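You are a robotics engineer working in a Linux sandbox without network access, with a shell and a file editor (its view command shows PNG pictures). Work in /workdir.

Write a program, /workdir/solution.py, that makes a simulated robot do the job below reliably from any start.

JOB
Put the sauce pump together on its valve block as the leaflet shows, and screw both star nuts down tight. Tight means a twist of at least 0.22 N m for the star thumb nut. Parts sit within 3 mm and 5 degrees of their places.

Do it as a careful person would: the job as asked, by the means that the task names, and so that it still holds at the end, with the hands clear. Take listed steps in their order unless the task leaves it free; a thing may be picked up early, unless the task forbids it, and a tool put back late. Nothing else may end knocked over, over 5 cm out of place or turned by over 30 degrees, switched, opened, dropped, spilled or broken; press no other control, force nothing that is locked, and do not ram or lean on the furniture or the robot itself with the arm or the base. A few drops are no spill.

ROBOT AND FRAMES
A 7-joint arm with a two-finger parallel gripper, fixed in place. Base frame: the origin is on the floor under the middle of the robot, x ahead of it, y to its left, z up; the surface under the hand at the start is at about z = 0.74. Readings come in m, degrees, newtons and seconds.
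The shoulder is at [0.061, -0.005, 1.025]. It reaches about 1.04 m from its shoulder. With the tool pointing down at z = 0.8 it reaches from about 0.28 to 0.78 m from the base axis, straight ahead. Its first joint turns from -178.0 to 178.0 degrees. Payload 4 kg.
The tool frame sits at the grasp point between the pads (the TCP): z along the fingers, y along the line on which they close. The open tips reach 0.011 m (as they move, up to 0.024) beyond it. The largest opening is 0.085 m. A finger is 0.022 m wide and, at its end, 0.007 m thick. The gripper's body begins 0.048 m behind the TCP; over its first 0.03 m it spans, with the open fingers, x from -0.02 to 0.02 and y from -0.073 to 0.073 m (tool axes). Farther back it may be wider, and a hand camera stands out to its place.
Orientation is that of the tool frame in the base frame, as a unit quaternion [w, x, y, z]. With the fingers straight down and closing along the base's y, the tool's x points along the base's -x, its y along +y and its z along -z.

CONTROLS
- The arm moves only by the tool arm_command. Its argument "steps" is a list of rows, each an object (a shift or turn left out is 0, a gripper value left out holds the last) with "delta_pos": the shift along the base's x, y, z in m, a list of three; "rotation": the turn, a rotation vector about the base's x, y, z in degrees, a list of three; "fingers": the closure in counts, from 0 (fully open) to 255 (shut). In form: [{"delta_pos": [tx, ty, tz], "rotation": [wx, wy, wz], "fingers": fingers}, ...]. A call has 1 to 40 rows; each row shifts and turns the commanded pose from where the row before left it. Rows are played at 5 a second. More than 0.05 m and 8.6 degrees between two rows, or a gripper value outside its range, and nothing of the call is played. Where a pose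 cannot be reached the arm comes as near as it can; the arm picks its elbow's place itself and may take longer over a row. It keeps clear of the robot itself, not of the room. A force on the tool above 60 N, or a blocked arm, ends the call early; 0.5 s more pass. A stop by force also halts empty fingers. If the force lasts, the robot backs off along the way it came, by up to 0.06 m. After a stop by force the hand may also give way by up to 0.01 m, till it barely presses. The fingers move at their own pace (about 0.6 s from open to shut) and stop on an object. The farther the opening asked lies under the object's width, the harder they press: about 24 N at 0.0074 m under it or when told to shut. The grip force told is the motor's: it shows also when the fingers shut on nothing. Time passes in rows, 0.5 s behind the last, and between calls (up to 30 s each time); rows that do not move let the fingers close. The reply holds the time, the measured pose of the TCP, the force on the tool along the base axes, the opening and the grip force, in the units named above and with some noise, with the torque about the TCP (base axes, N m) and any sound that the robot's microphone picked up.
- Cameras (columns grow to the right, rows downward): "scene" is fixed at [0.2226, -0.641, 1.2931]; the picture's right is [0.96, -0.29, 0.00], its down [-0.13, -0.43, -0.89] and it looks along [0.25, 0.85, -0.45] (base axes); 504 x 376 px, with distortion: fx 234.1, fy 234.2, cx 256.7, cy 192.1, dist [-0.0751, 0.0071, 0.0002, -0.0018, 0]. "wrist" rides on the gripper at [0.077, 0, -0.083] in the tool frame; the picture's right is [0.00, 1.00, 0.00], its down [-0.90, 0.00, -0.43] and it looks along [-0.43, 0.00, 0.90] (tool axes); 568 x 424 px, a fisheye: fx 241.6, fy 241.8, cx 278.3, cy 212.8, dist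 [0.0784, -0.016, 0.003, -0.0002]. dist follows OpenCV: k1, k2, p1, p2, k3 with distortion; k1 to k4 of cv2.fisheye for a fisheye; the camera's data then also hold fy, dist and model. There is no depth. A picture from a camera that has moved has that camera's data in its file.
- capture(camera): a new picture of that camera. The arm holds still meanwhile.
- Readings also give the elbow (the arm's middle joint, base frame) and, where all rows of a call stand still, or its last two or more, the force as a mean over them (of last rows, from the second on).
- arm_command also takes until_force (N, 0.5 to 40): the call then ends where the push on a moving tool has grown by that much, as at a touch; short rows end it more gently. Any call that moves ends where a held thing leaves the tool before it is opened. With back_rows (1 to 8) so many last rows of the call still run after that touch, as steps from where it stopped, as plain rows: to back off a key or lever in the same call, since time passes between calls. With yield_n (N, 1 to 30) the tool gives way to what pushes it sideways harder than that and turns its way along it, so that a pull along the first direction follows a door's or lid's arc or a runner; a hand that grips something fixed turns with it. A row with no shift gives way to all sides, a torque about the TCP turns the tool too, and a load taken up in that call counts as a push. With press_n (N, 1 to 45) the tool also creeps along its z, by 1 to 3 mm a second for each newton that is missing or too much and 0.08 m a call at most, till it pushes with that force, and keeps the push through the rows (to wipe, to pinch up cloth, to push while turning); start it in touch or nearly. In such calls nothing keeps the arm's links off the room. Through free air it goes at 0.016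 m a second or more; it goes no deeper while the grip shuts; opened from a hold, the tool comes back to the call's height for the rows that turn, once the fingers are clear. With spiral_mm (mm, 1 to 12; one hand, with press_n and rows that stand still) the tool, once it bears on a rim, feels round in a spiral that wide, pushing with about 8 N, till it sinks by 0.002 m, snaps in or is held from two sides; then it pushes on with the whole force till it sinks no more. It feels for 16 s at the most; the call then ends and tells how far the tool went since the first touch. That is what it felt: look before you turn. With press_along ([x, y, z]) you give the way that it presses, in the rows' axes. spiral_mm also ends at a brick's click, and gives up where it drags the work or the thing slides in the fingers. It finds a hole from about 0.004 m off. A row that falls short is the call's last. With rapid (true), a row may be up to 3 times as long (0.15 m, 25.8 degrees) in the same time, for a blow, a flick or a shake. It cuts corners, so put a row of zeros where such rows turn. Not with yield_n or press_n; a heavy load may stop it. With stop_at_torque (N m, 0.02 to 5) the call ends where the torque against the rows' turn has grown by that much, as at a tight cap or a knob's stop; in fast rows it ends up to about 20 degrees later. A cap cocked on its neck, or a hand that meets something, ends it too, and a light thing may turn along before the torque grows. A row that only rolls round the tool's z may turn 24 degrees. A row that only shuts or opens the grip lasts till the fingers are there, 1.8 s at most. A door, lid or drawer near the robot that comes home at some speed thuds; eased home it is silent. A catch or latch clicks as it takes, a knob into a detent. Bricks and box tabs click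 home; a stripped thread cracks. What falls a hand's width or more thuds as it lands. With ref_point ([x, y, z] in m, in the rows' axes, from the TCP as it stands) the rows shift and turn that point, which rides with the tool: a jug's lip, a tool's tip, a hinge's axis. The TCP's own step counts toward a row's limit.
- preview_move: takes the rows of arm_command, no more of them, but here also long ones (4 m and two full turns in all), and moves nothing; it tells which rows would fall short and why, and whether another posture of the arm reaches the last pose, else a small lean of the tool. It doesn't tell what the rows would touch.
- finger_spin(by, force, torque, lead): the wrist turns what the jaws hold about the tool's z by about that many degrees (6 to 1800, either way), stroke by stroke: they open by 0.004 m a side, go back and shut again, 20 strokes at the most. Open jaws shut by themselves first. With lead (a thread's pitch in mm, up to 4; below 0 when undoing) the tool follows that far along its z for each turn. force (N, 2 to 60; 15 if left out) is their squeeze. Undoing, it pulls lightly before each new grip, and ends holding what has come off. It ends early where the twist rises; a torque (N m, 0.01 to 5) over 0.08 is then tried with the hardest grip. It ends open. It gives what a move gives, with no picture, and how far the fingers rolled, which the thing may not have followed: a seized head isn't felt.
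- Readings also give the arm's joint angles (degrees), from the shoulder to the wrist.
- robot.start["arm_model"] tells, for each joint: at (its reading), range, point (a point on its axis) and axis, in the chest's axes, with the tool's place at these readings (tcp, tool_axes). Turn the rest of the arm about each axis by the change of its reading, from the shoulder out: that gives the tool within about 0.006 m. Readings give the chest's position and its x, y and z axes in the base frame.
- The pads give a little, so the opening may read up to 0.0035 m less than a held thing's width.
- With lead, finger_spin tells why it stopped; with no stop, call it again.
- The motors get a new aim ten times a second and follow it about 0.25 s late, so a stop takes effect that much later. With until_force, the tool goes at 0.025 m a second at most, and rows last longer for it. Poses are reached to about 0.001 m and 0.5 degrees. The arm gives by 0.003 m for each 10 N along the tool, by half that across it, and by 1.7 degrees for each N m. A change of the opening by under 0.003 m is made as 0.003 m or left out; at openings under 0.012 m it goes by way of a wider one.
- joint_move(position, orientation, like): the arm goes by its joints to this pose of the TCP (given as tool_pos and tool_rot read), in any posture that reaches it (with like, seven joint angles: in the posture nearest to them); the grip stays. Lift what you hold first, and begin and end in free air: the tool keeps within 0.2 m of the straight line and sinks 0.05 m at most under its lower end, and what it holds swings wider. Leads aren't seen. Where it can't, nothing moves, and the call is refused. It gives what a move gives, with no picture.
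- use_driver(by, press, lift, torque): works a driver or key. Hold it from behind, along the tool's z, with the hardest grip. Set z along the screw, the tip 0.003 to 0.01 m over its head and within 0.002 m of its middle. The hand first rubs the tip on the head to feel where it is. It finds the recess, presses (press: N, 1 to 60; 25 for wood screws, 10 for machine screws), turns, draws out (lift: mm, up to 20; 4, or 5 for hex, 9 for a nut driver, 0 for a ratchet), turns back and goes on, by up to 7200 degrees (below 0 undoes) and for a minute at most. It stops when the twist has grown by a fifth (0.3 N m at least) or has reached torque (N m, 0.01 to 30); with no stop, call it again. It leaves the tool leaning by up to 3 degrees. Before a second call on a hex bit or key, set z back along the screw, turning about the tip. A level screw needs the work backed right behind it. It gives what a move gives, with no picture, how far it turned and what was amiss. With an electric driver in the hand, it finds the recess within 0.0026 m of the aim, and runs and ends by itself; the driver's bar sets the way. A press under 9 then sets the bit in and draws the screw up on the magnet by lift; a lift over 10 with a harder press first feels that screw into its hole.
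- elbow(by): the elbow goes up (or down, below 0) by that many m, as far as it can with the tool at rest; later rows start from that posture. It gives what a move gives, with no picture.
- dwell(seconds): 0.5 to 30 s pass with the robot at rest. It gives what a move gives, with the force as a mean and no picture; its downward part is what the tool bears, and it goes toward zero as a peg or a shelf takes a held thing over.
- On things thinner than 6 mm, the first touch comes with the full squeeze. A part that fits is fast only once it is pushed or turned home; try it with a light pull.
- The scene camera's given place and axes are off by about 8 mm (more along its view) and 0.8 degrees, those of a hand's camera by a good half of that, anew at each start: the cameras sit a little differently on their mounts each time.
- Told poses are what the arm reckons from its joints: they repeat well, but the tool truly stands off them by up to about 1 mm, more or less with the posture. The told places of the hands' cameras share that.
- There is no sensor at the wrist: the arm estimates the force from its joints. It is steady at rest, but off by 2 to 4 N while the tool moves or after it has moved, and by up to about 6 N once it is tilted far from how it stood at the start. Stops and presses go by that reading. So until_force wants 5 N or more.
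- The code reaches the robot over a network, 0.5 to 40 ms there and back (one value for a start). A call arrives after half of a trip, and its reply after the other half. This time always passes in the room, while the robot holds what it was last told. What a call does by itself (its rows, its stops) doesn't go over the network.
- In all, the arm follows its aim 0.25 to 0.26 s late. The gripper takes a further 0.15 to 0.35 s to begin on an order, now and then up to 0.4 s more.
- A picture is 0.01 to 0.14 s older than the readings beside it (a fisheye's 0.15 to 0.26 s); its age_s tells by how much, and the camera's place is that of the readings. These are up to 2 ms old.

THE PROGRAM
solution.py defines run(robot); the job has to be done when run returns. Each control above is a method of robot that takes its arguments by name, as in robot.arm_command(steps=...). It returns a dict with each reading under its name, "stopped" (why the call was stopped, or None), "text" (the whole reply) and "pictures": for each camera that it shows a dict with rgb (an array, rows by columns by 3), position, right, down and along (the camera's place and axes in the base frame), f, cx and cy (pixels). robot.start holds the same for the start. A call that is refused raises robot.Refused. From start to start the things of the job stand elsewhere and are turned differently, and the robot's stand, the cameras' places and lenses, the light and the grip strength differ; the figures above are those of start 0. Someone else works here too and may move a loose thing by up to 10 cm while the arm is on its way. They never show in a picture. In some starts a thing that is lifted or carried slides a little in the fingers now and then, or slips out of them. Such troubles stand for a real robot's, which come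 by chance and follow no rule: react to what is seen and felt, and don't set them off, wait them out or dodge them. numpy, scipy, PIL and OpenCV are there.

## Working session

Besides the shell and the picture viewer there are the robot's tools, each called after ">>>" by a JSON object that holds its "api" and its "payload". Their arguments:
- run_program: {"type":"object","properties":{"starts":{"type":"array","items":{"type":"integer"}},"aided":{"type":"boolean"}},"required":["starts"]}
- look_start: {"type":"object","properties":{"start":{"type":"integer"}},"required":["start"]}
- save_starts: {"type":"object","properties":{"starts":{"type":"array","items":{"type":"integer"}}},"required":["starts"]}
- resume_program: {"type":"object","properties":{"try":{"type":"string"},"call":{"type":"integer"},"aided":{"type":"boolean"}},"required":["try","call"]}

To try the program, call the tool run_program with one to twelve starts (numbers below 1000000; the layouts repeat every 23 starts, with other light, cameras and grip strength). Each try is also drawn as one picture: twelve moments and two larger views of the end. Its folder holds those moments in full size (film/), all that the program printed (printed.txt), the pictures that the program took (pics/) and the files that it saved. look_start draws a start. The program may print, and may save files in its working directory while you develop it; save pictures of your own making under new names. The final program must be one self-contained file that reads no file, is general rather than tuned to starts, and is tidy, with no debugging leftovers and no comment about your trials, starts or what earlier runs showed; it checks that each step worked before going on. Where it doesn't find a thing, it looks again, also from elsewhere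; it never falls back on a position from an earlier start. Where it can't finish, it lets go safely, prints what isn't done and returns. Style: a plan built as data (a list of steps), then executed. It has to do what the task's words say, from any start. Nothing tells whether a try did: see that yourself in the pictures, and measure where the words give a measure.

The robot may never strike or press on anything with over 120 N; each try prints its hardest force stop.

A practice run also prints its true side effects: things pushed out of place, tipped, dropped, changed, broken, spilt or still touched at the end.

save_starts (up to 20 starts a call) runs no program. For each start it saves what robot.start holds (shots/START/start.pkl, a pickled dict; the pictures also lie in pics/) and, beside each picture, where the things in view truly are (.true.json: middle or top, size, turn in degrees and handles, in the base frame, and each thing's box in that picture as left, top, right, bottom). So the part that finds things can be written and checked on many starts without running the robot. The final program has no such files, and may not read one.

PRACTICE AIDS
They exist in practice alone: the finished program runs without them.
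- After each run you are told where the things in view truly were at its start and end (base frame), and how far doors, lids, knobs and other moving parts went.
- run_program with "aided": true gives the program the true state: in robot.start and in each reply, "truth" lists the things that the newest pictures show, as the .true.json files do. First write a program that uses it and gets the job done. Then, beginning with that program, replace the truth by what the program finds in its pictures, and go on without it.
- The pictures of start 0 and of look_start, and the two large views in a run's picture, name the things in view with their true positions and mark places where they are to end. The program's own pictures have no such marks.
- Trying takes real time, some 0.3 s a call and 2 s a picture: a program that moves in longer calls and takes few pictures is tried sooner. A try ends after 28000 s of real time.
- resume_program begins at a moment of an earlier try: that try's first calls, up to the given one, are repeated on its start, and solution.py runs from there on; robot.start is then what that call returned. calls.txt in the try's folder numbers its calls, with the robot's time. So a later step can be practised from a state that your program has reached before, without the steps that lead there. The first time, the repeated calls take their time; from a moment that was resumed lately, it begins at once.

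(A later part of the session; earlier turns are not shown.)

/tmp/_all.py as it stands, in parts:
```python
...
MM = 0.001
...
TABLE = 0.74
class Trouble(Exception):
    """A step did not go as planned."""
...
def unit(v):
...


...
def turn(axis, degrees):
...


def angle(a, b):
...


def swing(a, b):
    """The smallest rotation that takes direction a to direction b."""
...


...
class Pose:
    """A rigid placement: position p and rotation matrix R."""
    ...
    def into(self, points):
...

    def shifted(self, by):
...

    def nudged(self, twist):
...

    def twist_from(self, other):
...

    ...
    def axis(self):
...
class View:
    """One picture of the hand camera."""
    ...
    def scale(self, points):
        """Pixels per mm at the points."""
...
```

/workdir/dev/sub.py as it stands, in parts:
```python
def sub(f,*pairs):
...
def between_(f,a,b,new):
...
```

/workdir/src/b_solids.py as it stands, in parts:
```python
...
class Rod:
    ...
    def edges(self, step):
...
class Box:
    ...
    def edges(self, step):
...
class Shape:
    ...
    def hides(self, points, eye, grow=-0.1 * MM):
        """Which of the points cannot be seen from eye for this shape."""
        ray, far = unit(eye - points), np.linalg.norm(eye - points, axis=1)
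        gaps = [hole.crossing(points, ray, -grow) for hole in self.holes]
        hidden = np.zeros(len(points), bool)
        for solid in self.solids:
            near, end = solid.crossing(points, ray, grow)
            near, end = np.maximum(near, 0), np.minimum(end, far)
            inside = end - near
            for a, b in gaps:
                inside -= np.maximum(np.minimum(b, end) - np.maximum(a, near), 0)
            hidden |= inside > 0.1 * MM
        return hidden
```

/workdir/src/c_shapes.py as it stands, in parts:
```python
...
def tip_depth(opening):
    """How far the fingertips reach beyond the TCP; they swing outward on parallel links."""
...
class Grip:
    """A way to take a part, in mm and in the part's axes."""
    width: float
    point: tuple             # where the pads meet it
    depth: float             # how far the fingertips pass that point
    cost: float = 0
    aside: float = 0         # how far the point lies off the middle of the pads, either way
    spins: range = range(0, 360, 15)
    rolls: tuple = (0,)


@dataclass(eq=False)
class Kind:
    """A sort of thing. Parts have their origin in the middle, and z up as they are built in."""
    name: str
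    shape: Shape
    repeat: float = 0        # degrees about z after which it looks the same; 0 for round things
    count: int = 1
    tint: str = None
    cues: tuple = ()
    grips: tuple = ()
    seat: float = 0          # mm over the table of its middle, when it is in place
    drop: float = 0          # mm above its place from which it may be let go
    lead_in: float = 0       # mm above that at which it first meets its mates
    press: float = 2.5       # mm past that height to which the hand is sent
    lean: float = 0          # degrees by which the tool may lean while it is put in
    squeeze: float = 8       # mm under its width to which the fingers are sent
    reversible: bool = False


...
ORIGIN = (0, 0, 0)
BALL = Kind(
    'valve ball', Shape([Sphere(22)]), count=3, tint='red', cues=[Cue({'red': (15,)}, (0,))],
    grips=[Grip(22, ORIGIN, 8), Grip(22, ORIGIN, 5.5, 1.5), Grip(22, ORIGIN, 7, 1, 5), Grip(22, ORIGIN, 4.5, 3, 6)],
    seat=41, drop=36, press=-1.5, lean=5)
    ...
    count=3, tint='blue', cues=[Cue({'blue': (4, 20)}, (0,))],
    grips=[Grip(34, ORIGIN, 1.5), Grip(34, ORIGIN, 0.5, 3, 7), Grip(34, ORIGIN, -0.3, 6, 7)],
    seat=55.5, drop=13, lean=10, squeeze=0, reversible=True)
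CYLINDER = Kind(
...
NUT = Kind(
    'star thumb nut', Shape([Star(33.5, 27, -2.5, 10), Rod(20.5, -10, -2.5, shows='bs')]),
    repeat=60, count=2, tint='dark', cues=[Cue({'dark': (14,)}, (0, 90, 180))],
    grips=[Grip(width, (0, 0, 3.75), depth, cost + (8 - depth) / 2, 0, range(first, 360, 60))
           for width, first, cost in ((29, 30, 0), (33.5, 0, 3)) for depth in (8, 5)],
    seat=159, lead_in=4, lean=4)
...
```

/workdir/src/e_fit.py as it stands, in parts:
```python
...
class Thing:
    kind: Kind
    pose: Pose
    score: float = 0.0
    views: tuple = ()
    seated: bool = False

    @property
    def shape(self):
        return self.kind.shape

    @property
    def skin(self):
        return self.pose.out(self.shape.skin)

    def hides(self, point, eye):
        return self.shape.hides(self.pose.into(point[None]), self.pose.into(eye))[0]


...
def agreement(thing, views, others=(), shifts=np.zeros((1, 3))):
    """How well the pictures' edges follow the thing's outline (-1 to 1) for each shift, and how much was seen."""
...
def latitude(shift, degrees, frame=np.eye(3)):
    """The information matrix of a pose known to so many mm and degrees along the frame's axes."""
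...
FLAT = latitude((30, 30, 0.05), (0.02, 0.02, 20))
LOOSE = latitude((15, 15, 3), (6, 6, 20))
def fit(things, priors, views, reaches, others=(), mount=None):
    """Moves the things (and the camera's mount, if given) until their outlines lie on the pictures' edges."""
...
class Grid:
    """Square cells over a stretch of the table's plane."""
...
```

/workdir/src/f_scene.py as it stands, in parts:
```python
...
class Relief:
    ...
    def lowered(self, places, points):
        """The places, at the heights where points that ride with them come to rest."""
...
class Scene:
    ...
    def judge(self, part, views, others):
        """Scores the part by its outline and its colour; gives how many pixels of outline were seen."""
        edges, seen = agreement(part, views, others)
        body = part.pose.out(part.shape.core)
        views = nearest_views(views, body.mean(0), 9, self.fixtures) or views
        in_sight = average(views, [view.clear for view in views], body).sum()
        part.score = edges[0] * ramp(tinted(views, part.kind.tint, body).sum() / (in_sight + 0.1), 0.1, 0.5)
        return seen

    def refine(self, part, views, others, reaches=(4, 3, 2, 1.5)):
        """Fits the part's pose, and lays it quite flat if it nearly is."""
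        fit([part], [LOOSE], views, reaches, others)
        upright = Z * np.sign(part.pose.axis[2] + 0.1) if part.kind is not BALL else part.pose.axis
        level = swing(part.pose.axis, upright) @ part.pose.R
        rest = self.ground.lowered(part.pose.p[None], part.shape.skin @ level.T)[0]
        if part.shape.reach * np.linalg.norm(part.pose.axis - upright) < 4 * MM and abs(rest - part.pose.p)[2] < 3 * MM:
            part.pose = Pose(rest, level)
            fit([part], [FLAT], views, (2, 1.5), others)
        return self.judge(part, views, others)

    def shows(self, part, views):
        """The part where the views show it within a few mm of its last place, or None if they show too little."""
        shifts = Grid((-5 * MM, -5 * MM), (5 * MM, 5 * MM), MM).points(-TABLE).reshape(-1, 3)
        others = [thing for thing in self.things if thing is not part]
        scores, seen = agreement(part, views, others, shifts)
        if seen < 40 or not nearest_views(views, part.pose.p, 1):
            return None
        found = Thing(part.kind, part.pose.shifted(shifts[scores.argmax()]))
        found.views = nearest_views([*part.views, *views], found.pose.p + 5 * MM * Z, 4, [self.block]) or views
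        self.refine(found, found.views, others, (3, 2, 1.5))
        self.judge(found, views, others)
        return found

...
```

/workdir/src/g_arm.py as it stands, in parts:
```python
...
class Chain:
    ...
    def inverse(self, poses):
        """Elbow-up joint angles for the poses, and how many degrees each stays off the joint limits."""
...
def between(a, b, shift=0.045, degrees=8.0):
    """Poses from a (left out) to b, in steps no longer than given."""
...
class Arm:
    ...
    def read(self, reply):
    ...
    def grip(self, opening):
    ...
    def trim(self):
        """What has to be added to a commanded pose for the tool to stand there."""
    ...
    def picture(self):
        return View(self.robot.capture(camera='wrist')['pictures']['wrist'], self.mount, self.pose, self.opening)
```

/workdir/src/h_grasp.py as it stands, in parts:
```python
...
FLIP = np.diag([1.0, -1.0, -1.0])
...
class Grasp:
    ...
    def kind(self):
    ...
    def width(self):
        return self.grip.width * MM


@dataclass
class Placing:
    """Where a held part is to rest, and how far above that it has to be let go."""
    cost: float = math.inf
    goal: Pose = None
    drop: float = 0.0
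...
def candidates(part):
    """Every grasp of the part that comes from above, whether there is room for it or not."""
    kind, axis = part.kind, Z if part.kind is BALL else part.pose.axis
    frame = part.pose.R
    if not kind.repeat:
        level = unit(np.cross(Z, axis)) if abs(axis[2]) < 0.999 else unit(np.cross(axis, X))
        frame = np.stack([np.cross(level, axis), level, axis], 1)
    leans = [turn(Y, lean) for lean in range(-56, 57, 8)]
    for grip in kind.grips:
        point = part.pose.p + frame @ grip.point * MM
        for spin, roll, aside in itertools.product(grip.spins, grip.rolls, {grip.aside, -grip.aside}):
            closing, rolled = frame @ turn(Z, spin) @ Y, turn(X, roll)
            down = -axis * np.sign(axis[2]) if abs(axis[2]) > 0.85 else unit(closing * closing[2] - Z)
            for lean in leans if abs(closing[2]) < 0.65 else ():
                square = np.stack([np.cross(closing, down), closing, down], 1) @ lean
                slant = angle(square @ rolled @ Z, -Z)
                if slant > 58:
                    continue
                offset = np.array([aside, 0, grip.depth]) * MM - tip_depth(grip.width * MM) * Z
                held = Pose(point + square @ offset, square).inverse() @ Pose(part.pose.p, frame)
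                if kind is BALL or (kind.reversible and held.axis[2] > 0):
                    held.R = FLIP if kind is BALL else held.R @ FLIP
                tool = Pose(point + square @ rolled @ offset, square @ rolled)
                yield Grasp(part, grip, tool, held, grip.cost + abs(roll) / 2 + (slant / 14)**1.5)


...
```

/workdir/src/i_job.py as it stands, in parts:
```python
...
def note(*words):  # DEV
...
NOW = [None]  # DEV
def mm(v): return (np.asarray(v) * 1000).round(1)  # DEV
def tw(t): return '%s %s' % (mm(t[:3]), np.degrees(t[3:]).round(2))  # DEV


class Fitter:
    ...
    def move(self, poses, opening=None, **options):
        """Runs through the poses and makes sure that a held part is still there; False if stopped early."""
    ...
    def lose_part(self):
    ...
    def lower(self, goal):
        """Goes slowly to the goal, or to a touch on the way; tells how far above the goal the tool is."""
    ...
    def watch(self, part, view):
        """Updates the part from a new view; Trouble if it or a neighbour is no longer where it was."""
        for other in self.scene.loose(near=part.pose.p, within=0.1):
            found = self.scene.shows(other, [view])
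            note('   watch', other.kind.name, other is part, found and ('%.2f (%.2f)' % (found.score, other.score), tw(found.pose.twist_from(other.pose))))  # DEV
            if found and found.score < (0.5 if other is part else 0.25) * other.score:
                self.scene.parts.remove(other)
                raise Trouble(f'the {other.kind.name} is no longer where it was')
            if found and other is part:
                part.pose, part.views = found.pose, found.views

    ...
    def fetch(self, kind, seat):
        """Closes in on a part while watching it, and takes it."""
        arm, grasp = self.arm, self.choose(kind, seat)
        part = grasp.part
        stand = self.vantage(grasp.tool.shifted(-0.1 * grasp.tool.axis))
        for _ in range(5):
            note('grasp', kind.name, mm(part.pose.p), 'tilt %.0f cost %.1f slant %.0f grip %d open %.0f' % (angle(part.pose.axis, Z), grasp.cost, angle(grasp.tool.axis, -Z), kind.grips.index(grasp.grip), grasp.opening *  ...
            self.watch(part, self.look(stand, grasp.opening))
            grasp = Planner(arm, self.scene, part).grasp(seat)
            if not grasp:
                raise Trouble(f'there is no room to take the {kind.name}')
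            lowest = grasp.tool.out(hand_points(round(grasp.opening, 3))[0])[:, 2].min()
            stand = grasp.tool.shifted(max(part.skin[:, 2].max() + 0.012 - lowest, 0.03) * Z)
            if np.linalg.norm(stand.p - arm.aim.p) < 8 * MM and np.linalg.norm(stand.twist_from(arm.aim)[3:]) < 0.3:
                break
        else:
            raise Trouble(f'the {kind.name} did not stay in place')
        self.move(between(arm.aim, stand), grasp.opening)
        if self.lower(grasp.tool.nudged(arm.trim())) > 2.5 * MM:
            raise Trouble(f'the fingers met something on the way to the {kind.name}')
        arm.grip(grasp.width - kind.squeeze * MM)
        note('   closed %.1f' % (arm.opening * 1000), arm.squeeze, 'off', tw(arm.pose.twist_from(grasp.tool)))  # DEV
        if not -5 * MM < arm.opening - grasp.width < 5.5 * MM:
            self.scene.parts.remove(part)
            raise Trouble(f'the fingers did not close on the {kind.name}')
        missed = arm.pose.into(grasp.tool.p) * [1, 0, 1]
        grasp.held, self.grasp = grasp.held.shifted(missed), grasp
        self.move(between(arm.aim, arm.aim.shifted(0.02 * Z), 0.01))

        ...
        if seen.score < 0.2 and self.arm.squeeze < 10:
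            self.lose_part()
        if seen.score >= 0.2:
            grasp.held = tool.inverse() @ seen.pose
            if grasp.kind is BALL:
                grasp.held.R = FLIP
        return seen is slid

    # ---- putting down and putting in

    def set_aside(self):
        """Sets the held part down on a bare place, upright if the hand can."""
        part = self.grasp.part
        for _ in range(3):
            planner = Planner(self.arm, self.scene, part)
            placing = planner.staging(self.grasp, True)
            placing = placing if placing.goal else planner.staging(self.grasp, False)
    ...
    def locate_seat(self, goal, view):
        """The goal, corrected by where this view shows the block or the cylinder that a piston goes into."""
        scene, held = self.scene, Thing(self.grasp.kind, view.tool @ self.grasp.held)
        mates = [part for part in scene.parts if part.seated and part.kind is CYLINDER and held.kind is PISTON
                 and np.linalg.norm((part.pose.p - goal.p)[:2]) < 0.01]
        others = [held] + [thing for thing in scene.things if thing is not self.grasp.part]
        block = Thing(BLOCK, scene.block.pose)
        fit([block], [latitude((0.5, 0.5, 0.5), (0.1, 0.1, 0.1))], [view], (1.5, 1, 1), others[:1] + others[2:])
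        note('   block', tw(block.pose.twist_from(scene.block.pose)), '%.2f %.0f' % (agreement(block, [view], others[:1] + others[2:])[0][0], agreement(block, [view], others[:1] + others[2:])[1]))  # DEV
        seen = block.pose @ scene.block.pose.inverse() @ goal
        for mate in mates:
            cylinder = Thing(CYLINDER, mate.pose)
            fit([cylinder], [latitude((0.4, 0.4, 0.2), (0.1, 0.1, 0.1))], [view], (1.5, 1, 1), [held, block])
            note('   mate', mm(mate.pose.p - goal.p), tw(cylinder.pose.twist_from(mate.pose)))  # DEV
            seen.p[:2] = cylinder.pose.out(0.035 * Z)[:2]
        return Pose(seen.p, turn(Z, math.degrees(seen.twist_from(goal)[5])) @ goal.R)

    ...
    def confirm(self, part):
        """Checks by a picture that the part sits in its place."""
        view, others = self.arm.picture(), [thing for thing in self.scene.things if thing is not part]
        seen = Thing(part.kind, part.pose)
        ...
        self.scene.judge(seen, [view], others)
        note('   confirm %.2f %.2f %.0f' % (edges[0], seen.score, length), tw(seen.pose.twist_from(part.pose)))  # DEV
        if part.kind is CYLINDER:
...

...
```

```bash
cd /workdir && cat > /tmp/e.py <<'EOF'
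exec(open('/workdir/dev/sub.py').read())
sub('b_solids.py', ("""            hidden |= inside > 0.1 * MM
        return hidden
""", """            hidden |= inside > 0.1 * MM
        return hidden


class Squashed:
    \"\"\"A shape that is pressed together along its y to a share of its width.\"\"\"

    def __init__(self, shape, share):
        self.whole, self.scale = shape, np.array([1, share, 1])
        self.step, self.reach, self.core = shape.step, shape.reach, shape.core * self.scale

    def outline(self, eye):
        points, tangents = self.whole.outline(eye / self.scale)
        return points * self.scale, unit(tangents * self.scale)

    def hides(self, points, eye):
        return self.whole.hides(points / self.scale, eye / self.scale)
"""))
sub('c_shapes.py',
 ("    rolls: tuple = (0,)\n", "    rolls: tuple = (0,)\n    sink: float = 0          # how much lower the hand is sent, so that the fingertips slide on the table\n"),
 ("grips=[Grip(34, ORIGIN, 1.5), Grip(34, ORIGIN, 0.5, 3, 7), Grip(34, ORIGIN, -0.3, 6, 7)],\n    seat=55.5, drop=13, lean=10, squeeze=0, reversible=True)",
  "grips=[Grip(34, ORIGIN, 5.5), Grip(34, ORIGIN, 4, 2, 4), Grip(34, ORIGIN, 1.5, 6, sink=2.2),\n           Grip(34, ORIGIN, 0.5, 10, 7, sink=2.2)],\n    seat=55.5, drop=18, lean=10, squeeze=0, reversible=True)"),
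 ("    squeeze: float = 8       # mm under its width to which the fingers are sent", "    squeeze: float = 8       # mm under its width to which the fingers are sent; 0 for a soft part"))
sub('e_fit.py', ("""    seated: bool = False

    @property
    def shape(self):
        return self.kind.shape
""", """    seated: bool = False
    form: Squashed = None

    @property
    def shape(self):
        return self.form or self.kind.shape
"""))
between_('f_scene.py', "    def refine(self, part", "    def shows(", '''    def refine(self, part, views, others, reaches=(4, 3, 2, 1.5)):
        """Fits the part's pose, and lays it flat on what is under it if the pictures allow that."""
        fit([part], [LOOSE], views, reaches, others)
        self.judge(part, views, others)
        upright = Z * np.sign(part.pose.axis[2] + 0.1) if part.kind is not BALL else part.pose.axis
        level = swing(part.pose.axis, upright) @ part.pose.R
        sink = self.ground.lowered(part.pose.p[None], part.shape.skin @ level.T)[0, 2] - part.pose.p[2]
        if part.shape.reach * np.linalg.norm(part.pose.axis - upright) < 4.5 * MM and abs(sink) < 7 * MM:
            sight = unit(sum(unit(part.pose.p - view.pose.p) * view.scale(part.pose.p)**2 for view in views))
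            flat = Thing(part.kind, Pose(part.pose.p + sight * sink / sight[2], level))
            fit([flat], [FLAT], views, (2.5, 2, 1.5), others)
            self.judge(flat, views, others)
            if flat.score > part.score - (0.15 if abs(sink) < 3 * MM else 0.04):
                part.pose, part.score = flat.pose, flat.score

''')
sub('f_scene.py', ("\"\"\"Scores the part by its outline and its colour; gives how many pixels of outline were seen.\"\"\"\n        edges, seen = agreement(part, views, others)", "\"\"\"Scores the part by its outline and its colour.\"\"\"\n        edges = agreement(part, views, others)[0]"),
  (" / (in_sight + 0.1), 0.1, 0.5)\n        return seen\n", " / (in_sight + 0.1), 0.1, 0.5)\n"))
sub('h_grasp.py',
 ("held = Pose(point + square @ offset, square).inverse() @ Pose(part.pose.p, frame)",
  "held = Pose(point + square @ offset, square).inverse() @ Pose(part.pose.p, frame if kind.repeat else spun)"),
 ("            closing, rolled = frame @ turn(Z, spin) @ Y, turn(X, roll)\n", "            spun, rolled = frame @ turn(Z, spin), turn(X, roll)\n            closing = spun @ Y\n"),
 ("""        return self.grip.width * MM

""", """        return self.grip.width * MM

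    def at(self, pose):
        \"\"\"The part at that pose, shaped as it is between the fingers.\"\"\"
        shape = self.kind.shape
        return Thing(self.kind, pose, form=None if self.kind.squeeze else Squashed(shape, self.width / shape.skin[:, 1].max() / 2))

"""))
between_('i_job.py', "        if self.lower(grasp.tool.nudged(arm.trim())) > 2.5 * MM:", "    # ---- putting down and putting in", '''        if self.lower(grasp.tool.nudged(arm.trim()).shifted(-grasp.grip.sink * MM * Z)) > (2.5 + grasp.grip.sink) * MM:
            raise Trouble(f'the fingers met something on the way to the {kind.name}')
        arm.grip(grasp.width - kind.squeeze * MM)
        note('   closed %.1f' % (arm.opening * 1000), arm.squeeze, 'off', tw(arm.pose.twist_from(grasp.tool)))  # DEV
        if not -5 * MM < arm.opening - grasp.width < 5.5 * MM:
            self.scene.parts.remove(part)
            raise Trouble(f'the fingers did not close on the {kind.name}')
        missed = arm.pose.into(grasp.tool.p) * [1, 0, 1]
        grasp.held, self.grasp = grasp.held.shifted(missed), grasp
        lifted = arm.aim.shifted(0.03 * Z)
        self.move(between(arm.aim, lifted, 0.01) + [lifted] * 2)
        self.check_hold(arm.picture())

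    def check_hold(self, view):
        """Measures how the part lies in the fingers; tells whether it has slid since it was last seen."""
        grasp, tool = self.grasp, view.tool
        firm, slid, best = grasp.at(tool @ grasp.held), None, -math.inf
        steps = Grid((-0.012, -0.012), (0.012, 0.012), 1.5 * MM).points(-TABLE).reshape(-1, 3)[:, [0, 2, 1]]
        for tilt in (0,) if grasp.kind is BALL else (0, -3, 3, -7, 7, -12, 12, -18, 18, -25, 25, -33, 33, -45, 45):
            pose = tool @ Pose(0.015 * Z, turn(Y, tilt)) @ Pose(-0.015 * Z) @ grasp.held
            scores = agreement(grasp.at(pose), [view], (), steps @ tool.R.T)[0] - np.abs(steps) @ [10, 0, 5] - abs(tilt) / 400
            if scores.max() > best:
                slid, best = grasp.at(pose.shifted(tool.R @ steps[scores.argmax()])), scores.max()
        spin = 15 if grasp.kind is NUT else 0.5
        fit([firm], [latitude((1, 0.5, 0.25), (0.3, 0.4, spin), tool.R)], [view], (2, 1.5, 1, 1))
        fit([slid], [latitude((1, 0.5, 2), (0.3, 3, spin), tool.R)], [view], (2.5, 2, 1.5, 1))
        for thing in (firm, slid):
            self.scene.judge(thing, [view], ())
        note('   hold', *['%.2f %s' % (t.score, tw((tool.inverse() @ t.pose).twist_from(grasp.held))) for t in (firm, slid)], true(grasp.kind, tool @ grasp.held, tool.R))  # DEV
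        seen = slid if slid.score > firm.score + 0.08 else firm
        held = tool.inverse() @ seen.pose
        if not grasp.kind.squeeze and (seen.score < 0.3 or held.p[2] > tip_depth(grasp.width) + 2 * MM):
            self.lose_part()
        if seen.score >= 0.2:
            grasp.held = Pose(held.p, FLIP) if grasp.kind is BALL else held
        return seen is slid

''')
sub('i_job.py', ("scene, held = self.scene, Thing(self.grasp.kind, view.tool @ self.grasp.held)", "scene, held = self.scene, self.grasp.at(view.tool @ self.grasp.held)"),
 ("def tw(t): return '%s %s' % (mm(t[:3]), np.degrees(t[3:]).round(2))  # DEV\n", """def tw(t): return '%.1f %.1f %.1f/%.1f %.1f %.1f |' % (*mm(t[:3]), *np.degrees(t[3:]))  # DEV
def true(kind, pose, R=np.eye(3)):  # DEV
    T = [t for t in getattr(NOW[0], 'truth', None) or [] if t['name'] == kind.name]  # DEV
    if not T: return ''  # DEV
    t = min(T, key=lambda t: np.linalg.norm(t['centre'] - pose.p))  # DEV
    return 'TRUE %.1f %.1f %.1f tilt %s (%.0f)' % (*mm((t['centre'] - pose.p) @ R), t.get('tilt'), angle(pose.axis, Z))  # DEV
"""),
 ("% (edges[0], seen.score, length), tw(seen.pose.twist_from(part.pose)))", "% (edges[0], seen.score, length), tw(seen.pose.twist_from(part.pose)), true(part.kind, part.pose))"),
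 ("""            note('   watch', other.kind.name, other is part, found and ('%.2f (%.2f)' % (found.score, other.score), tw(found.pose.twist_from(other.pose))))  # DEV""",
  """            if found and (other is part or found.score < 0.5): note('   watch', other.kind.name, other is part, '%.2f (%.2f)' % (found.score, other.score), tw(found.pose.twist_from(other.pose)), true(other.kind, found.pose))  # DEV"""))
sub('g_arm.py', ("""        return View(self.robot.capture(camera='wrist')['pictures']['wrist'], self.mount, self.pose, self.opening)""",
"""        reply = self.robot.capture(camera='wrist')
        self.truth = reply.get('truth')  # DEV
        return View(reply['pictures']['wrist'], self.mount, self.pose, self.opening)"""))
EOF
python3 /tmp/e.py && dev/build.sh && cat dev/test_find.py
```

```text
exec(open('/workdir/dev/lib.py').read())
cv2.setNumThreads(1)
for s in map(int,sys.argv[1:]):
    t0=time.time()
    V=recviews(surveydir(s)); m=V[0].mount; T=alltruth(V)
    sc=Scene(V,m); t1=time.time(); line=''
    L=[t for t in T if t['name']=='leaflet']
    le=min([np.linalg.norm(t['centre'][:2]-sc.fixtures[3].pose.p[:2]) for t in L]+[9])*1000
    bad=''
    for kind in PARTS:
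        F=sc.find(kind,V,kind.count); sc.parts+=F
        tt=[t for t in T if t['name']==kind.name]; E=[]
        for f in F:
            t=min(tt,key=lambda t:np.linalg.norm(t['centre']-f.pose.p)); e=(f.pose.p-t['centre'])*1000; dt=angle(f.pose.axis,Z)-t['tilt']
            E.append(np.linalg.norm(e))
            if E[-1]>4 or (abs(dt)>4 and kind is not BALL): bad+='\n     %s at %s err %s tilt %.0f vs %d score %.2f'%(kind.name,f.pose.p.round(3),e.round(1),angle(f.pose.axis,Z),t['tilt'],f.score)
        if len(F)<kind.count: bad+='\n     MISSING '+kind.name
        line+=' %s %.2f'%(kind.name.split()[-1][:3],min([f.score for f in F]+[9]))
    print(s,'leaf %.2f %.0fmm'%(sc.fixtures[3].score,le),line,'%.0f+%.0fs'%(t1-t0,time.time()-t1),bad,flush=True)
    pickle.dump(((m.error.p,m.error.R),sc.outline,[(t.kind.name,t.pose.p,t.pose.R) for t in sc.things]),open('/workdir/dev/scenes/%d.pkl'%s,'wb'))
```

>>> {"api": "run_program", "payload": {"starts": [23,24,25,26], "aided": true}}

```text
start 23: the program ran to its end; ended at 374 s after 230 calls; force stops 0; side effects: pump seal is still touched; picture: runs/012_start23/film.png
truly, at the start (base frame, m): valve ball middle [0.419, 0.414, 0.751], turned 83.0 degrees; seal ring middle [0.621, 0.507, 0.76], turned 87.0 degrees; pump cylinder middle [0.429, 0.256, 0.775], turned -104.0 degrees; piston middle [0.481, 0.0, 0.784], turned 176.0 degrees; valve ball middle [0.494, 0.343, 0.759], turned 117.0 degrees; seal ring middle [0.616, 0.432, 0.76], turned 87.0 degrees; pump cylinder middle [0.515, 0.204, 0.775], turned -122.0 degrees; piston middle [0.531, 0.077, 0.784], turned -159.0 degrees; valve ball middle [0.757, 0.164, 0.751], turned 42.0 degrees; seal ring middle [0.612, 0.357, 0.76], turned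 87.0 degrees; pump cylinder middle [0.746, 0.242, 0.775], turned 21.0 degrees; piston middle [0.813, -0.115, 0.784], turned -96.0 degrees; yoke bar middle [0.527, -0.19, 0.765], turned -88.0 degrees; star thumb nut middle [0.729, -0.055, 0.75], turned 40.0 degrees; star thumb nut middle [0.431, -0.32, 0.758], turned -137.0 degrees; piston drain board middle [0.542, -0.189, 0.75], turned -88.0 degrees
truly, at the end (base frame, m): seal ring middle [0.644, 0.12, 0.795], turned 61.0 degrees; pump cylinder middle [0.429, 0.256, 0.775], turned -104.0 degrees; piston middle [0.481, 0.0, 0.784], turned 176.0 degrees; seal ring middle [0.616, 0.422, 0.864], turned 95.0 degrees; pump cylinder middle [0.515, 0.204, 0.775], turned -122.0 degrees; piston middle [0.531, 0.077, 0.784], turned -159.0 degrees; seal ring middle [0.645, 0.063, 0.795], turned 42.0 degrees; pump cylinder middle [0.746, 0.242, 0.775], turned 21.0 degrees; piston middle [0.813, -0.115, 0.784], turned -96.0 degrees; yoke bar middle [0.527, -0.19, 0.765], turned -88.0 degrees; star thumb nut middle [0.729, -0.055, 0.75], turned 40.0 degrees; star thumb nut middle [0.431, -0.32, 0.758], turned -137.0 degrees; seal drain board middle [0.628, 0.431, 0.749], turned -93.0 degrees

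start 24: the program ran to its end; ended at 3367 s after 1463 calls; force stops 0; side effects: none; picture: runs/012_start24/film.png
truly, at the start (base frame, m): valve ball middle [0.393, 0.704, 0.751], turned -42.0 degrees; seal ring middle [0.211, 0.557, 0.76], turned 135.0 degrees; pump cylinder middle [0.329, 0.279, 0.775], turned -136.0 degrees; piston middle [0.472, 0.061, 0.784], turned -47.0 degrees; valve ball middle [0.162, 0.64, 0.751], turned -54.0 degrees; seal ring middle [0.264, 0.504, 0.76], turned 135.0 degrees; pump cylinder middle [0.261, 0.265, 0.775], turned 141.0 degrees; piston middle [0.44, 0.231, 0.784], turned -177.0 degrees; valve ball middle [0.083, 0.471, 0.751], turned -45.0 degrees; seal ring middle [0.317, 0.451, 0.76], turned 135.0 degrees; pump cylinder middle [0.436, 0.132, 0.775], turned 127.0 degrees; piston middle [0.825, 0.141, 0.792], turned 143.0 degrees; yoke bar middle [0.82, 0.002, 0.755], turned -170.0 degrees; star thumb nut middle [0.694, 0.207, 0.758], turned -124.0 degrees; star thumb nut middle [0.566, 0.007, 0.75], turned -13.0 degrees; seal drain board middle [0.272, 0.513, 0.749], turned -45.0 degrees
truly, at the end (base frame, m): yoke bar middle [0.513, 0.329, 0.883], turned -45.0 degrees; star thumb nut middle [0.684, -0.063, 0.75], turned 150.0 degrees; star thumb nut middle [0.589, 0.252, 0.89], turned 69.0 degrees; piston drain board middle [0.768, 0.134, 0.75], turned -27.0 degrees

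start 25: the program ran to its end; ended at 1685 s after 671 calls; force stops 0; side effects: none; picture: runs/012_start25/film.png
truly, at the start (base frame, m): valve ball middle [0.484, 0.168, 0.751], turned -87.0 degrees; seal ring middle [0.524, 0.521, 0.76], turned 92.0 degrees; pump cylinder middle [0.439, 0.229, 0.775], turned 9.0 degrees; piston middle [0.725, 0.148, 0.784], turned 76.0 degrees; valve ball middle [0.371, 0.391, 0.751], turned 122.0 degrees; seal ring middle [0.526, 0.446, 0.76], turned 92.0 degrees; pump cylinder middle [0.694, 0.256, 0.775], turned -91.0 degrees; piston middle [0.442, 0.091, 0.784], turned -27.0 degrees; valve ball middle [0.42, 0.53, 0.759], turned -137.0 degrees; seal ring middle [0.528, 0.371, 0.76], turned 92.0 degrees; pump cylinder middle [0.673, 0.073, 0.775], turned 72.0 degrees; piston middle [0.703, -0.023, 0.784], turned -39.0 degrees; yoke bar middle [0.584, -0.227, 0.765], turned 91.0 degrees; star thumb nut middle [0.434, 0.017, 0.75], turned 119.0 degrees; star thumb nut middle [0.846, -0.169, 0.75], turned 106.0 degrees; piston drain board middle [0.542, -0.168, 0.75], turned -87.0 degrees
truly, at the end (base frame, m): pump cylinder middle [0.595, 0.063, 0.833], turned -19.0 degrees; pump cylinder middle [0.594, 0.121, 0.833], turned -103.0 degrees; pump cylinder middle [0.595, 0.179, 0.833], turned 57.0 degrees; yoke bar middle [0.595, 0.12, 0.882], turned 90.0 degrees; star thumb nut middle [0.595, 0.012, 0.89], turned 165.0 degrees; star thumb nut middle [0.751, -0.291, 0.75], turned 81.0 degrees; piston drain board middle [0.542, -0.168, 0.75], turned -87.0 degrees; leaflet middle [0.889, 0.129, 0.873], turned -80.0 degrees

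start 26: the program ran to its end; ended at 293 s after 181 calls; force stops 0; side effects: none; picture: runs/012_start26/film.png
truly, at the start (base frame, m): valve ball middle [0.373, 0.362, 0.751], turned -48.0 degrees; seal ring middle [0.443, 0.595, 0.76], turned 90.0 degrees; pump cylinder middle [0.669, 0.402, 0.775], turned -129.0 degrees; piston middle [0.569, 0.265, 0.784], turned 85.0 degrees; valve ball middle [0.304, 0.522, 0.751], turned 71.0 degrees; seal ring middle [0.443, 0.52, 0.76], turned 90.0 degrees; pump cylinder middle [0.347, 0.299, 0.775], turned 144.0 degrees; piston middle [0.619, 0.231, 0.784], turned -174.0 degrees; valve ball middle [0.286, 0.29, 0.751], turned -159.0 degrees; seal ring middle [0.443, 0.445, 0.76], turned 90.0 degrees; pump cylinder middle [0.378, 0.212, 0.775], turned 120.0 degrees; piston middle [0.269, 0.002, 0.784], turned -113.0 degrees; yoke bar middle [0.598, -0.166, 0.762], turned -1.0 degrees; star thumb nut middle [0.446, 0.248, 0.75], turned 31.0 degrees; star thumb nut middle [0.339, 0.017, 0.758], turned -60.0 degrees; piston drain board middle [0.457, -0.108, 0.75], turned -90.0 degrees
truly, at the end (base frame, m): seal ring middle [0.442, 0.596, 0.76], turned 90.0 degrees; pump cylinder middle [0.669, 0.402, 0.775], turned -129.0 degrees; piston middle [0.569, 0.265, 0.784], turned 85.0 degrees; seal ring middle [0.443, 0.521, 0.76], turned 91.0 degrees; pump cylinder middle [0.347, 0.299, 0.775], turned 144.0 degrees; piston middle [0.619, 0.231, 0.784], turned -174.0 degrees; seal ring middle [0.443, 0.447, 0.76], turned 92.0 degrees; pump cylinder middle [0.378, 0.212, 0.775], turned 120.0 degrees; piston middle [0.269, 0.002, 0.784], turned -113.0 degrees; yoke bar middle [0.598, -0.166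, 0.762], turned -1.0 degrees; star thumb nut middle [0.446, 0.248, 0.75], turned 31.0 degrees; seal drain board middle [0.455, 0.52, 0.749], turned -90.0 degrees
```

```bash
cd /workdir; for s in 23 26; do echo == $s; cut -c1-190 runs/012_start$s/log.txt | grep -v 'block ' | awk '/grasp seal/{f=1} f' | head -44; done
```

```text
== 23
 115.5 grasp seal ring [611.4 357.8 760.5] tilt 0 cost 0.2 slant 0 grip 0 open 60
 118.9    watch seal ring True 0.92 (0.84) 0.0 -0.0 -0.0/0.0 -0.0 0.1 | TRUE 0.6 -0.8 -0.5 tilt 0 (0)
 118.9 grasp seal ring [611.4 357.8 760.5] tilt 0 cost 0.1 slant 0 grip 0 open 60
 120.7    watch seal ring True 0.90 (0.84) 0.6 -0.3 0.1/-0.0 0.0 0.2 | TRUE -0.0 -0.5 -0.6 tilt 0 (0)
 125.5    closed 32.8 1.1 off -0.2 -1.3 -0.3/0.4 -0.3 0.3 |
 127.3    hold 0.85 -0.7 0.2 0.2/0.0 0.0 0.1 | 0.85 -1.6 0.2 1.4/0.0 -1.8 0.1 | TRUE 0.5 0.2 0.2 tilt 0 (0)
 127.3 seat seal ring cost 0.1 drop 15.1
 131.4    hold 0.82 -0.2 0.1 0.2/0.2 -0.1 0.3 | 0.84 -1.3 0.1 1.8/0.3 -2.3 0.3 | TRUE 0.5 -0.5 0.2 tilt 1 (0)
 133.9    left 0.2 0.0 -2.2/-0.3 0.2 0.1 | [-0.4, 0.1, 2.4] [0.08, 0.04, -0.02]
 136.1    confirm 0.92 0.92 337 0.1 0.2 -0.2/0.0 -0.0 -0.0 | TRUE 0.1 0.8 -0.5 tilt 0 (0)
 136.1 grasp seal ring [615.5 432.6 760.6] tilt 0 cost 0.5 slant 8 grip 0 open 60
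 140.4    watch seal ring True 0.90 (0.81) 0.7 -0.4 0.0/0.0 0.0 -0.1 | TRUE -0.2 -0.2 -0.6 tilt 0 (0)
 140.4 grasp seal ring [616.2 432.2 760.6] tilt 0 cost 0.5 slant 8 grip 0 open 60
 142.4    watch seal ring True 0.90 (0.81) 0.6 0.0 0.0/0.0 0.0 0.0 | TRUE -0.7 -0.2 -0.6 tilt 0 (0)
 146.8    closed 34.4 1.7 off 0.2 -0.4 0.0/0.2 0.1 0.3 |
 148.5    hold -0.01 -0.2 -0.3 -0.0/-0.0 -0.0 -0.0 | 0.83 11.4 -0.7 17.0/0.1 8.3 0.0 | TRUE 4.9 -0.9 30.2 tilt 0 (0)
fit the seal ring 0 mm from the middle of the block: the seal ring left the fingers
 166.5 round [613.9 432.  808.3] ring 0.79 tilt 0 ring 0.92 tilt 0
 166.5 grasp seal ring [614.9 430.9 760.6] tilt 0 cost 0.6 slant 8 grip 0 open 60
 169.2    watch seal ring True 0.88 (0.92) 0.0 0.1 -0.0/0.0 0.0 -0.1 | TRUE 0.1 0.0 -0.6 tilt 0 (0)
 169.2 grasp seal ring [614.9 431.  760.6] tilt 0 cost 0.5 slant 8 grip 0 open 60
 171.1    watch seal ring True 0.90 (0.92) 0.2 0.1 0.1/0.0 0.0 -0.3 | TRUE -0.1 -0.1 -0.7 tilt 0 (0)
 175.8    closed 34.4 0.7 off 0.0 0.3 0.1/-0.2 -0.1 0.0 |
 177.5    hold 0.84 1.9 0.1 0.5/-0.1 0.8 0.0 | 0.85 1.1 0.1 2.1/-0.0 0.5 0.0 | TRUE 1.1 0.4 5.2 tilt 0 (0)
 177.5 seat seal ring cost 0.1 drop 15.7
 181.6    hold -0.00 -0.5 0.3 -0.1/-0.1 -0.2 -0.0 | 0.00 2.1 0.2 -3.3/-0.1 33.0 0.1 | TRUE -22.9 -48.9 33.9 tilt 0 (0)
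fit the seal ring 0 mm from the middle of the block: the seal ring left the fingers
 199.1 round [644.6 119.9 843.6] cylinder 0.78 tilt 0 cylinder 0.75 tilt 0 piston 0.79 tilt 0 piston 0.75 tilt 0
 199.1 grasp seal ring [619.8 507.2 760.7] tilt 0 cost 3.2 slant 8 grip 0 open 60
 204.1    watch seal ring True 0.90 (0.79) 0.5 0.2 0.0/-0.0 0.0 -0.2 | TRUE 0.8 -0.4 -0.7 tilt 0 (0)
 204.1 grasp seal ring [620.2 507.4 760.7] tilt 0 cost 3.0 slant 8 grip 0 open 60
 206.1    watch seal ring True 0.90 (0.79) 0.5 -0.0 0.0/-0.0 0.0 -0.2 | TRUE 0.3 -0.4 -0.7 tilt 0 (0)
 210.4    closed 35.2 1.5 off -0.3 0.0 0.4/0.0 -0.2 -0.1 |
 212.2    hold -0.01 -0.2 0.3 -0.0/0.0 -0.1 -0.0 | 0.75 10.3 0.3 15.0/0.2 -5.1 0.0 | TRUE 5.1 -0.2 30.8 tilt 0 (0)
fit the seal ring 0 mm from the middle of the block: the seal ring left the fingers
 236.9 round [617.9 506.5 809.1] ring 0.93 tilt 0 ring 0.91 tilt 0
 236.9 grasp seal ring [614.2 429.3 760.6] tilt 0 cost 0.7 slant 8 grip 0 open 60
 239.9    watch seal ring True 0.89 (0.91) 0.0 0.1 0.0/-0.0 0.0 -0.1 | TRUE -0.3 0.6 -0.7 tilt 0 (0)
 239.9 grasp seal ring [614.3 429.4 760.7] tilt 0 cost 0.5 slant 8 grip 0 open 60
 241.9    watch seal ring True 0.89 (0.91) 0.1 0.2 0.1/-0.0 0.0 0.8 | TRUE -0.4 0.4 -0.7 tilt 0 (0)
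 246.3    closed 35.2 1.0 off 1.2 0.1 -0.1/0.1 0.1 0.0 |
 248.1    hold 0.29 0.2 0.1 -0.4/-0.2 -0.3 -0.1 | 0.88 0.1 0.2 5.8/-0.2 -0.4 -0.1 | TRUE 0.8 0.6 5.5 tilt 1 (0)
 248.1 seat seal ring cost 0.0 drop 10.9
 252.2    hold -0.00 0.1 0.1 -0.1/-0.0 -0.2 -0.0 | 0.00 4.3 -0.2 -5.6/-0.3 45.5 0.4 | TRUE -23.8 -48.3 29.5 tilt 0 (0)
== 26
 126.0 grasp seal ring [442.9 520.8 760.8] tilt 0 cost 0.2 slant 0 grip 0 open 60
 129.6    watch seal ring True 0.92 (0.83) 0.1 -0.2 0.0/0.0 -0.0 0.1 | TRUE -0.0 -0.6 -0.8 tilt 0 (0)
 129.6 grasp seal ring [443.  520.6 760.8] tilt 0 cost 0.1 slant 0 grip 0 open 60
 131.5    watch seal ring True 0.92 (0.83) 0.2 0.6 -0.0/0.0 -0.0 0.1 | TRUE -0.2 -1.2 -0.8 tilt 0 (0)
 136.1    closed 34.3 1.1 off -0.0 -1.0 -0.1/0.2 -0.1 -0.1 |
 137.8    hold 0.88 1.9 0.3 0.5/0.0 0.4 0.1 | 0.89 1.1 0.3 2.1/-0.0 -0.5 0.0 | TRUE 0.9 -0.3 5.0 tilt 0 (0)
 137.8 seat seal ring cost 0.1 drop 14.6
 142.1    hold -0.00 0.3 -0.2 -0.1/-0.1 -0.1 -0.1 | 0.00 8.8 0.3 10.1/-0.1 4.0 -0.1 | TRUE 270.8 98.3 64.2 tilt 0 (0)
fit the seal ring -58 mm from the middle of the block: the seal ring left the fingers
 160.1 round [495.5 160.4 844. ] cylinder 0.77 tilt 0 nut 0.62 tilt 0 piston 0.81 tilt 0 piston 0.80 tilt 0
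 160.1 grasp seal ring [443.1 445.9 760.7] tilt 0 cost 0.1 slant 0 grip 0 open 60
 164.1    watch seal ring True 0.91 (0.85) 0.1 -0.2 0.0/-0.0 -0.0 0.3 | TRUE -0.1 -0.7 -0.7 tilt 0 (0)
 164.1 grasp seal ring [443.1 445.7 760.7] tilt 0 cost 0.1 slant 0 grip 0 open 60
 165.8    watch seal ring True 0.92 (0.85) 0.4 -0.1 0.1/0.0 0.0 0.4 | TRUE -0.5 -0.6 -0.8 tilt 0 (0)
 170.3    closed 34.3 1.1 off -0.3 -0.3 -0.0/0.1 0.2 0.1 |
 172.0    hold 0.86 0.6 0.2 -0.2/-0.0 0.0 0.0 | 0.86 1.2 0.3 -0.8/-0.0 0.1 0.0 | TRUE 0.5 -0.3 2.4 tilt 0 (0)
 172.0 seat seal ring cost 0.1 drop 15.2
 176.0    hold -0.00 -0.0 -0.1 -0.1/-0.0 -0.2 -0.1 | 0.00 9.8 0.1 8.8/-0.0 2.4 -0.1 | TRUE 272.0 97.6 67.6 tilt 0 (0)
fit the seal ring -58 mm from the middle of the block: the seal ring left the fingers
 194.0 round [495.5 161.3 844.8] cylinder 0.77 tilt 0 nut 0.62 tilt 0 piston 0.81 tilt 0 piston 0.80 tilt 0
 194.0 grasp seal ring [442.5 595.5 760.9] tilt 0 cost 0.6 slant 8 grip 0 open 60
 198.6    watch seal ring True 0.90 (0.82) 0.7 0.2 0.0/0.0 -0.0 0.0 | TRUE -0.2 -0.7 -0.9 tilt 0 (0)
 198.6 grasp seal ring [443.2 595.7 760.9] tilt 0 cost 0.6 slant 8 grip 0 open 60
 200.5    watch seal ring True 0.90 (0.82) 0.1 0.2 -0.0/-0.0 -0.0 -0.2 | TRUE -0.3 -0.9 -0.9 tilt 0 (0)
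 205.0    closed 34.3 1.2 off -0.3 0.0 -0.2/-0.0 -0.0 0.5 |
 206.7    hold -0.01 -0.1 -0.6 0.0/-0.0 0.0 -0.0 | 0.87 9.3 0.3 20.6/-0.0 4.6 0.0 | TRUE 5.5 -0.3 30.4 tilt 0 (0)
fit the seal ring -58 mm from the middle of the block: the seal ring left the fingers
 224.5 round [440.5 596.1 808.2] ring 0.91 tilt 0 ring 0.88 tilt 0 ring 0.88 tilt 0
 224.5 grasp seal ring [442.6 519.9 760.8] tilt 0 cost 0.1 slant 0 grip 0 open 60
 227.2    watch seal ring True 0.91 (0.88) -0.1 0.1 0.0/0.0 0.0 0.1 | TRUE -0.5 -0.0 -0.9 tilt 0 (0)
 227.2 grasp seal ring [442.5 520.  760.9] tilt 0 cost 0.1 slant 0 grip 0 open 60
 229.1    watch seal ring True 0.92 (0.88) 0.2 0.3 0.1/0.0 0.0 0.4 | TRUE -0.7 -0.3 -0.9 tilt 0 (0)
 233.9    closed 34.8 0.8 off -0.4 0.1 1.1/-0.3 0.2 0.1 |
 235.6    hold -0.02 -0.0 0.2 -0.0/-0.0 0.0 0.0 | 0.87 6.7 0.4 17.5/-0.1 8.5 -0.1 | TRUE 0.0 -0.3 30.1 tilt 0 (0)
fit the seal ring -58 mm from the middle of the block: the seal ring left the fingers
 253.6 round [442.8 520.5 808.9] ring 0.91 tilt 0 ring 0.88 tilt 0 ring 0.92 tilt 0
 253.6 grasp seal ring [442.8 520.5 760.8] tilt 0 cost 0.1 slant 0 grip 0 open 60
 256.1    watch seal ring True 0.90 (0.92) -0.0 0.0 -0.0/-0.0 -0.0 -0.2 | TRUE 0.2 -0.6 -0.8 tilt 0 (0)
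 256.1 grasp seal ring [442.8 520.6 760.8] tilt 0 cost 0.1 slant 0 grip 0 open 60
 258.0    watch seal ring True 0.92 (0.92) 0.1 -0.0 0.0/0.0 0.0 -0.2 | TRUE 0.1 -0.5 -0.9 tilt 0 (0)
 262.6    closed 34.3 1.1 off -0.6 0.4 -0.4/0.3 -0.0 0.3 |
 264.3    hold -0.02 -0.1 -0.1 -0.0/0.0 -0.0 0.0 | 0.85 7.6 -0.0 17.4/0.0 9.0 0.0 | TRUE 0.4 -0.3 31.0 tilt 0 (0)
fit the seal ring -58 mm from the middle of the block: the seal ring left the fingers
 282.3 round [442.6 520.9 808.3] ring 0.91 tilt 0 ring 0.88 tilt 0 ring 0.92 tilt 0
```

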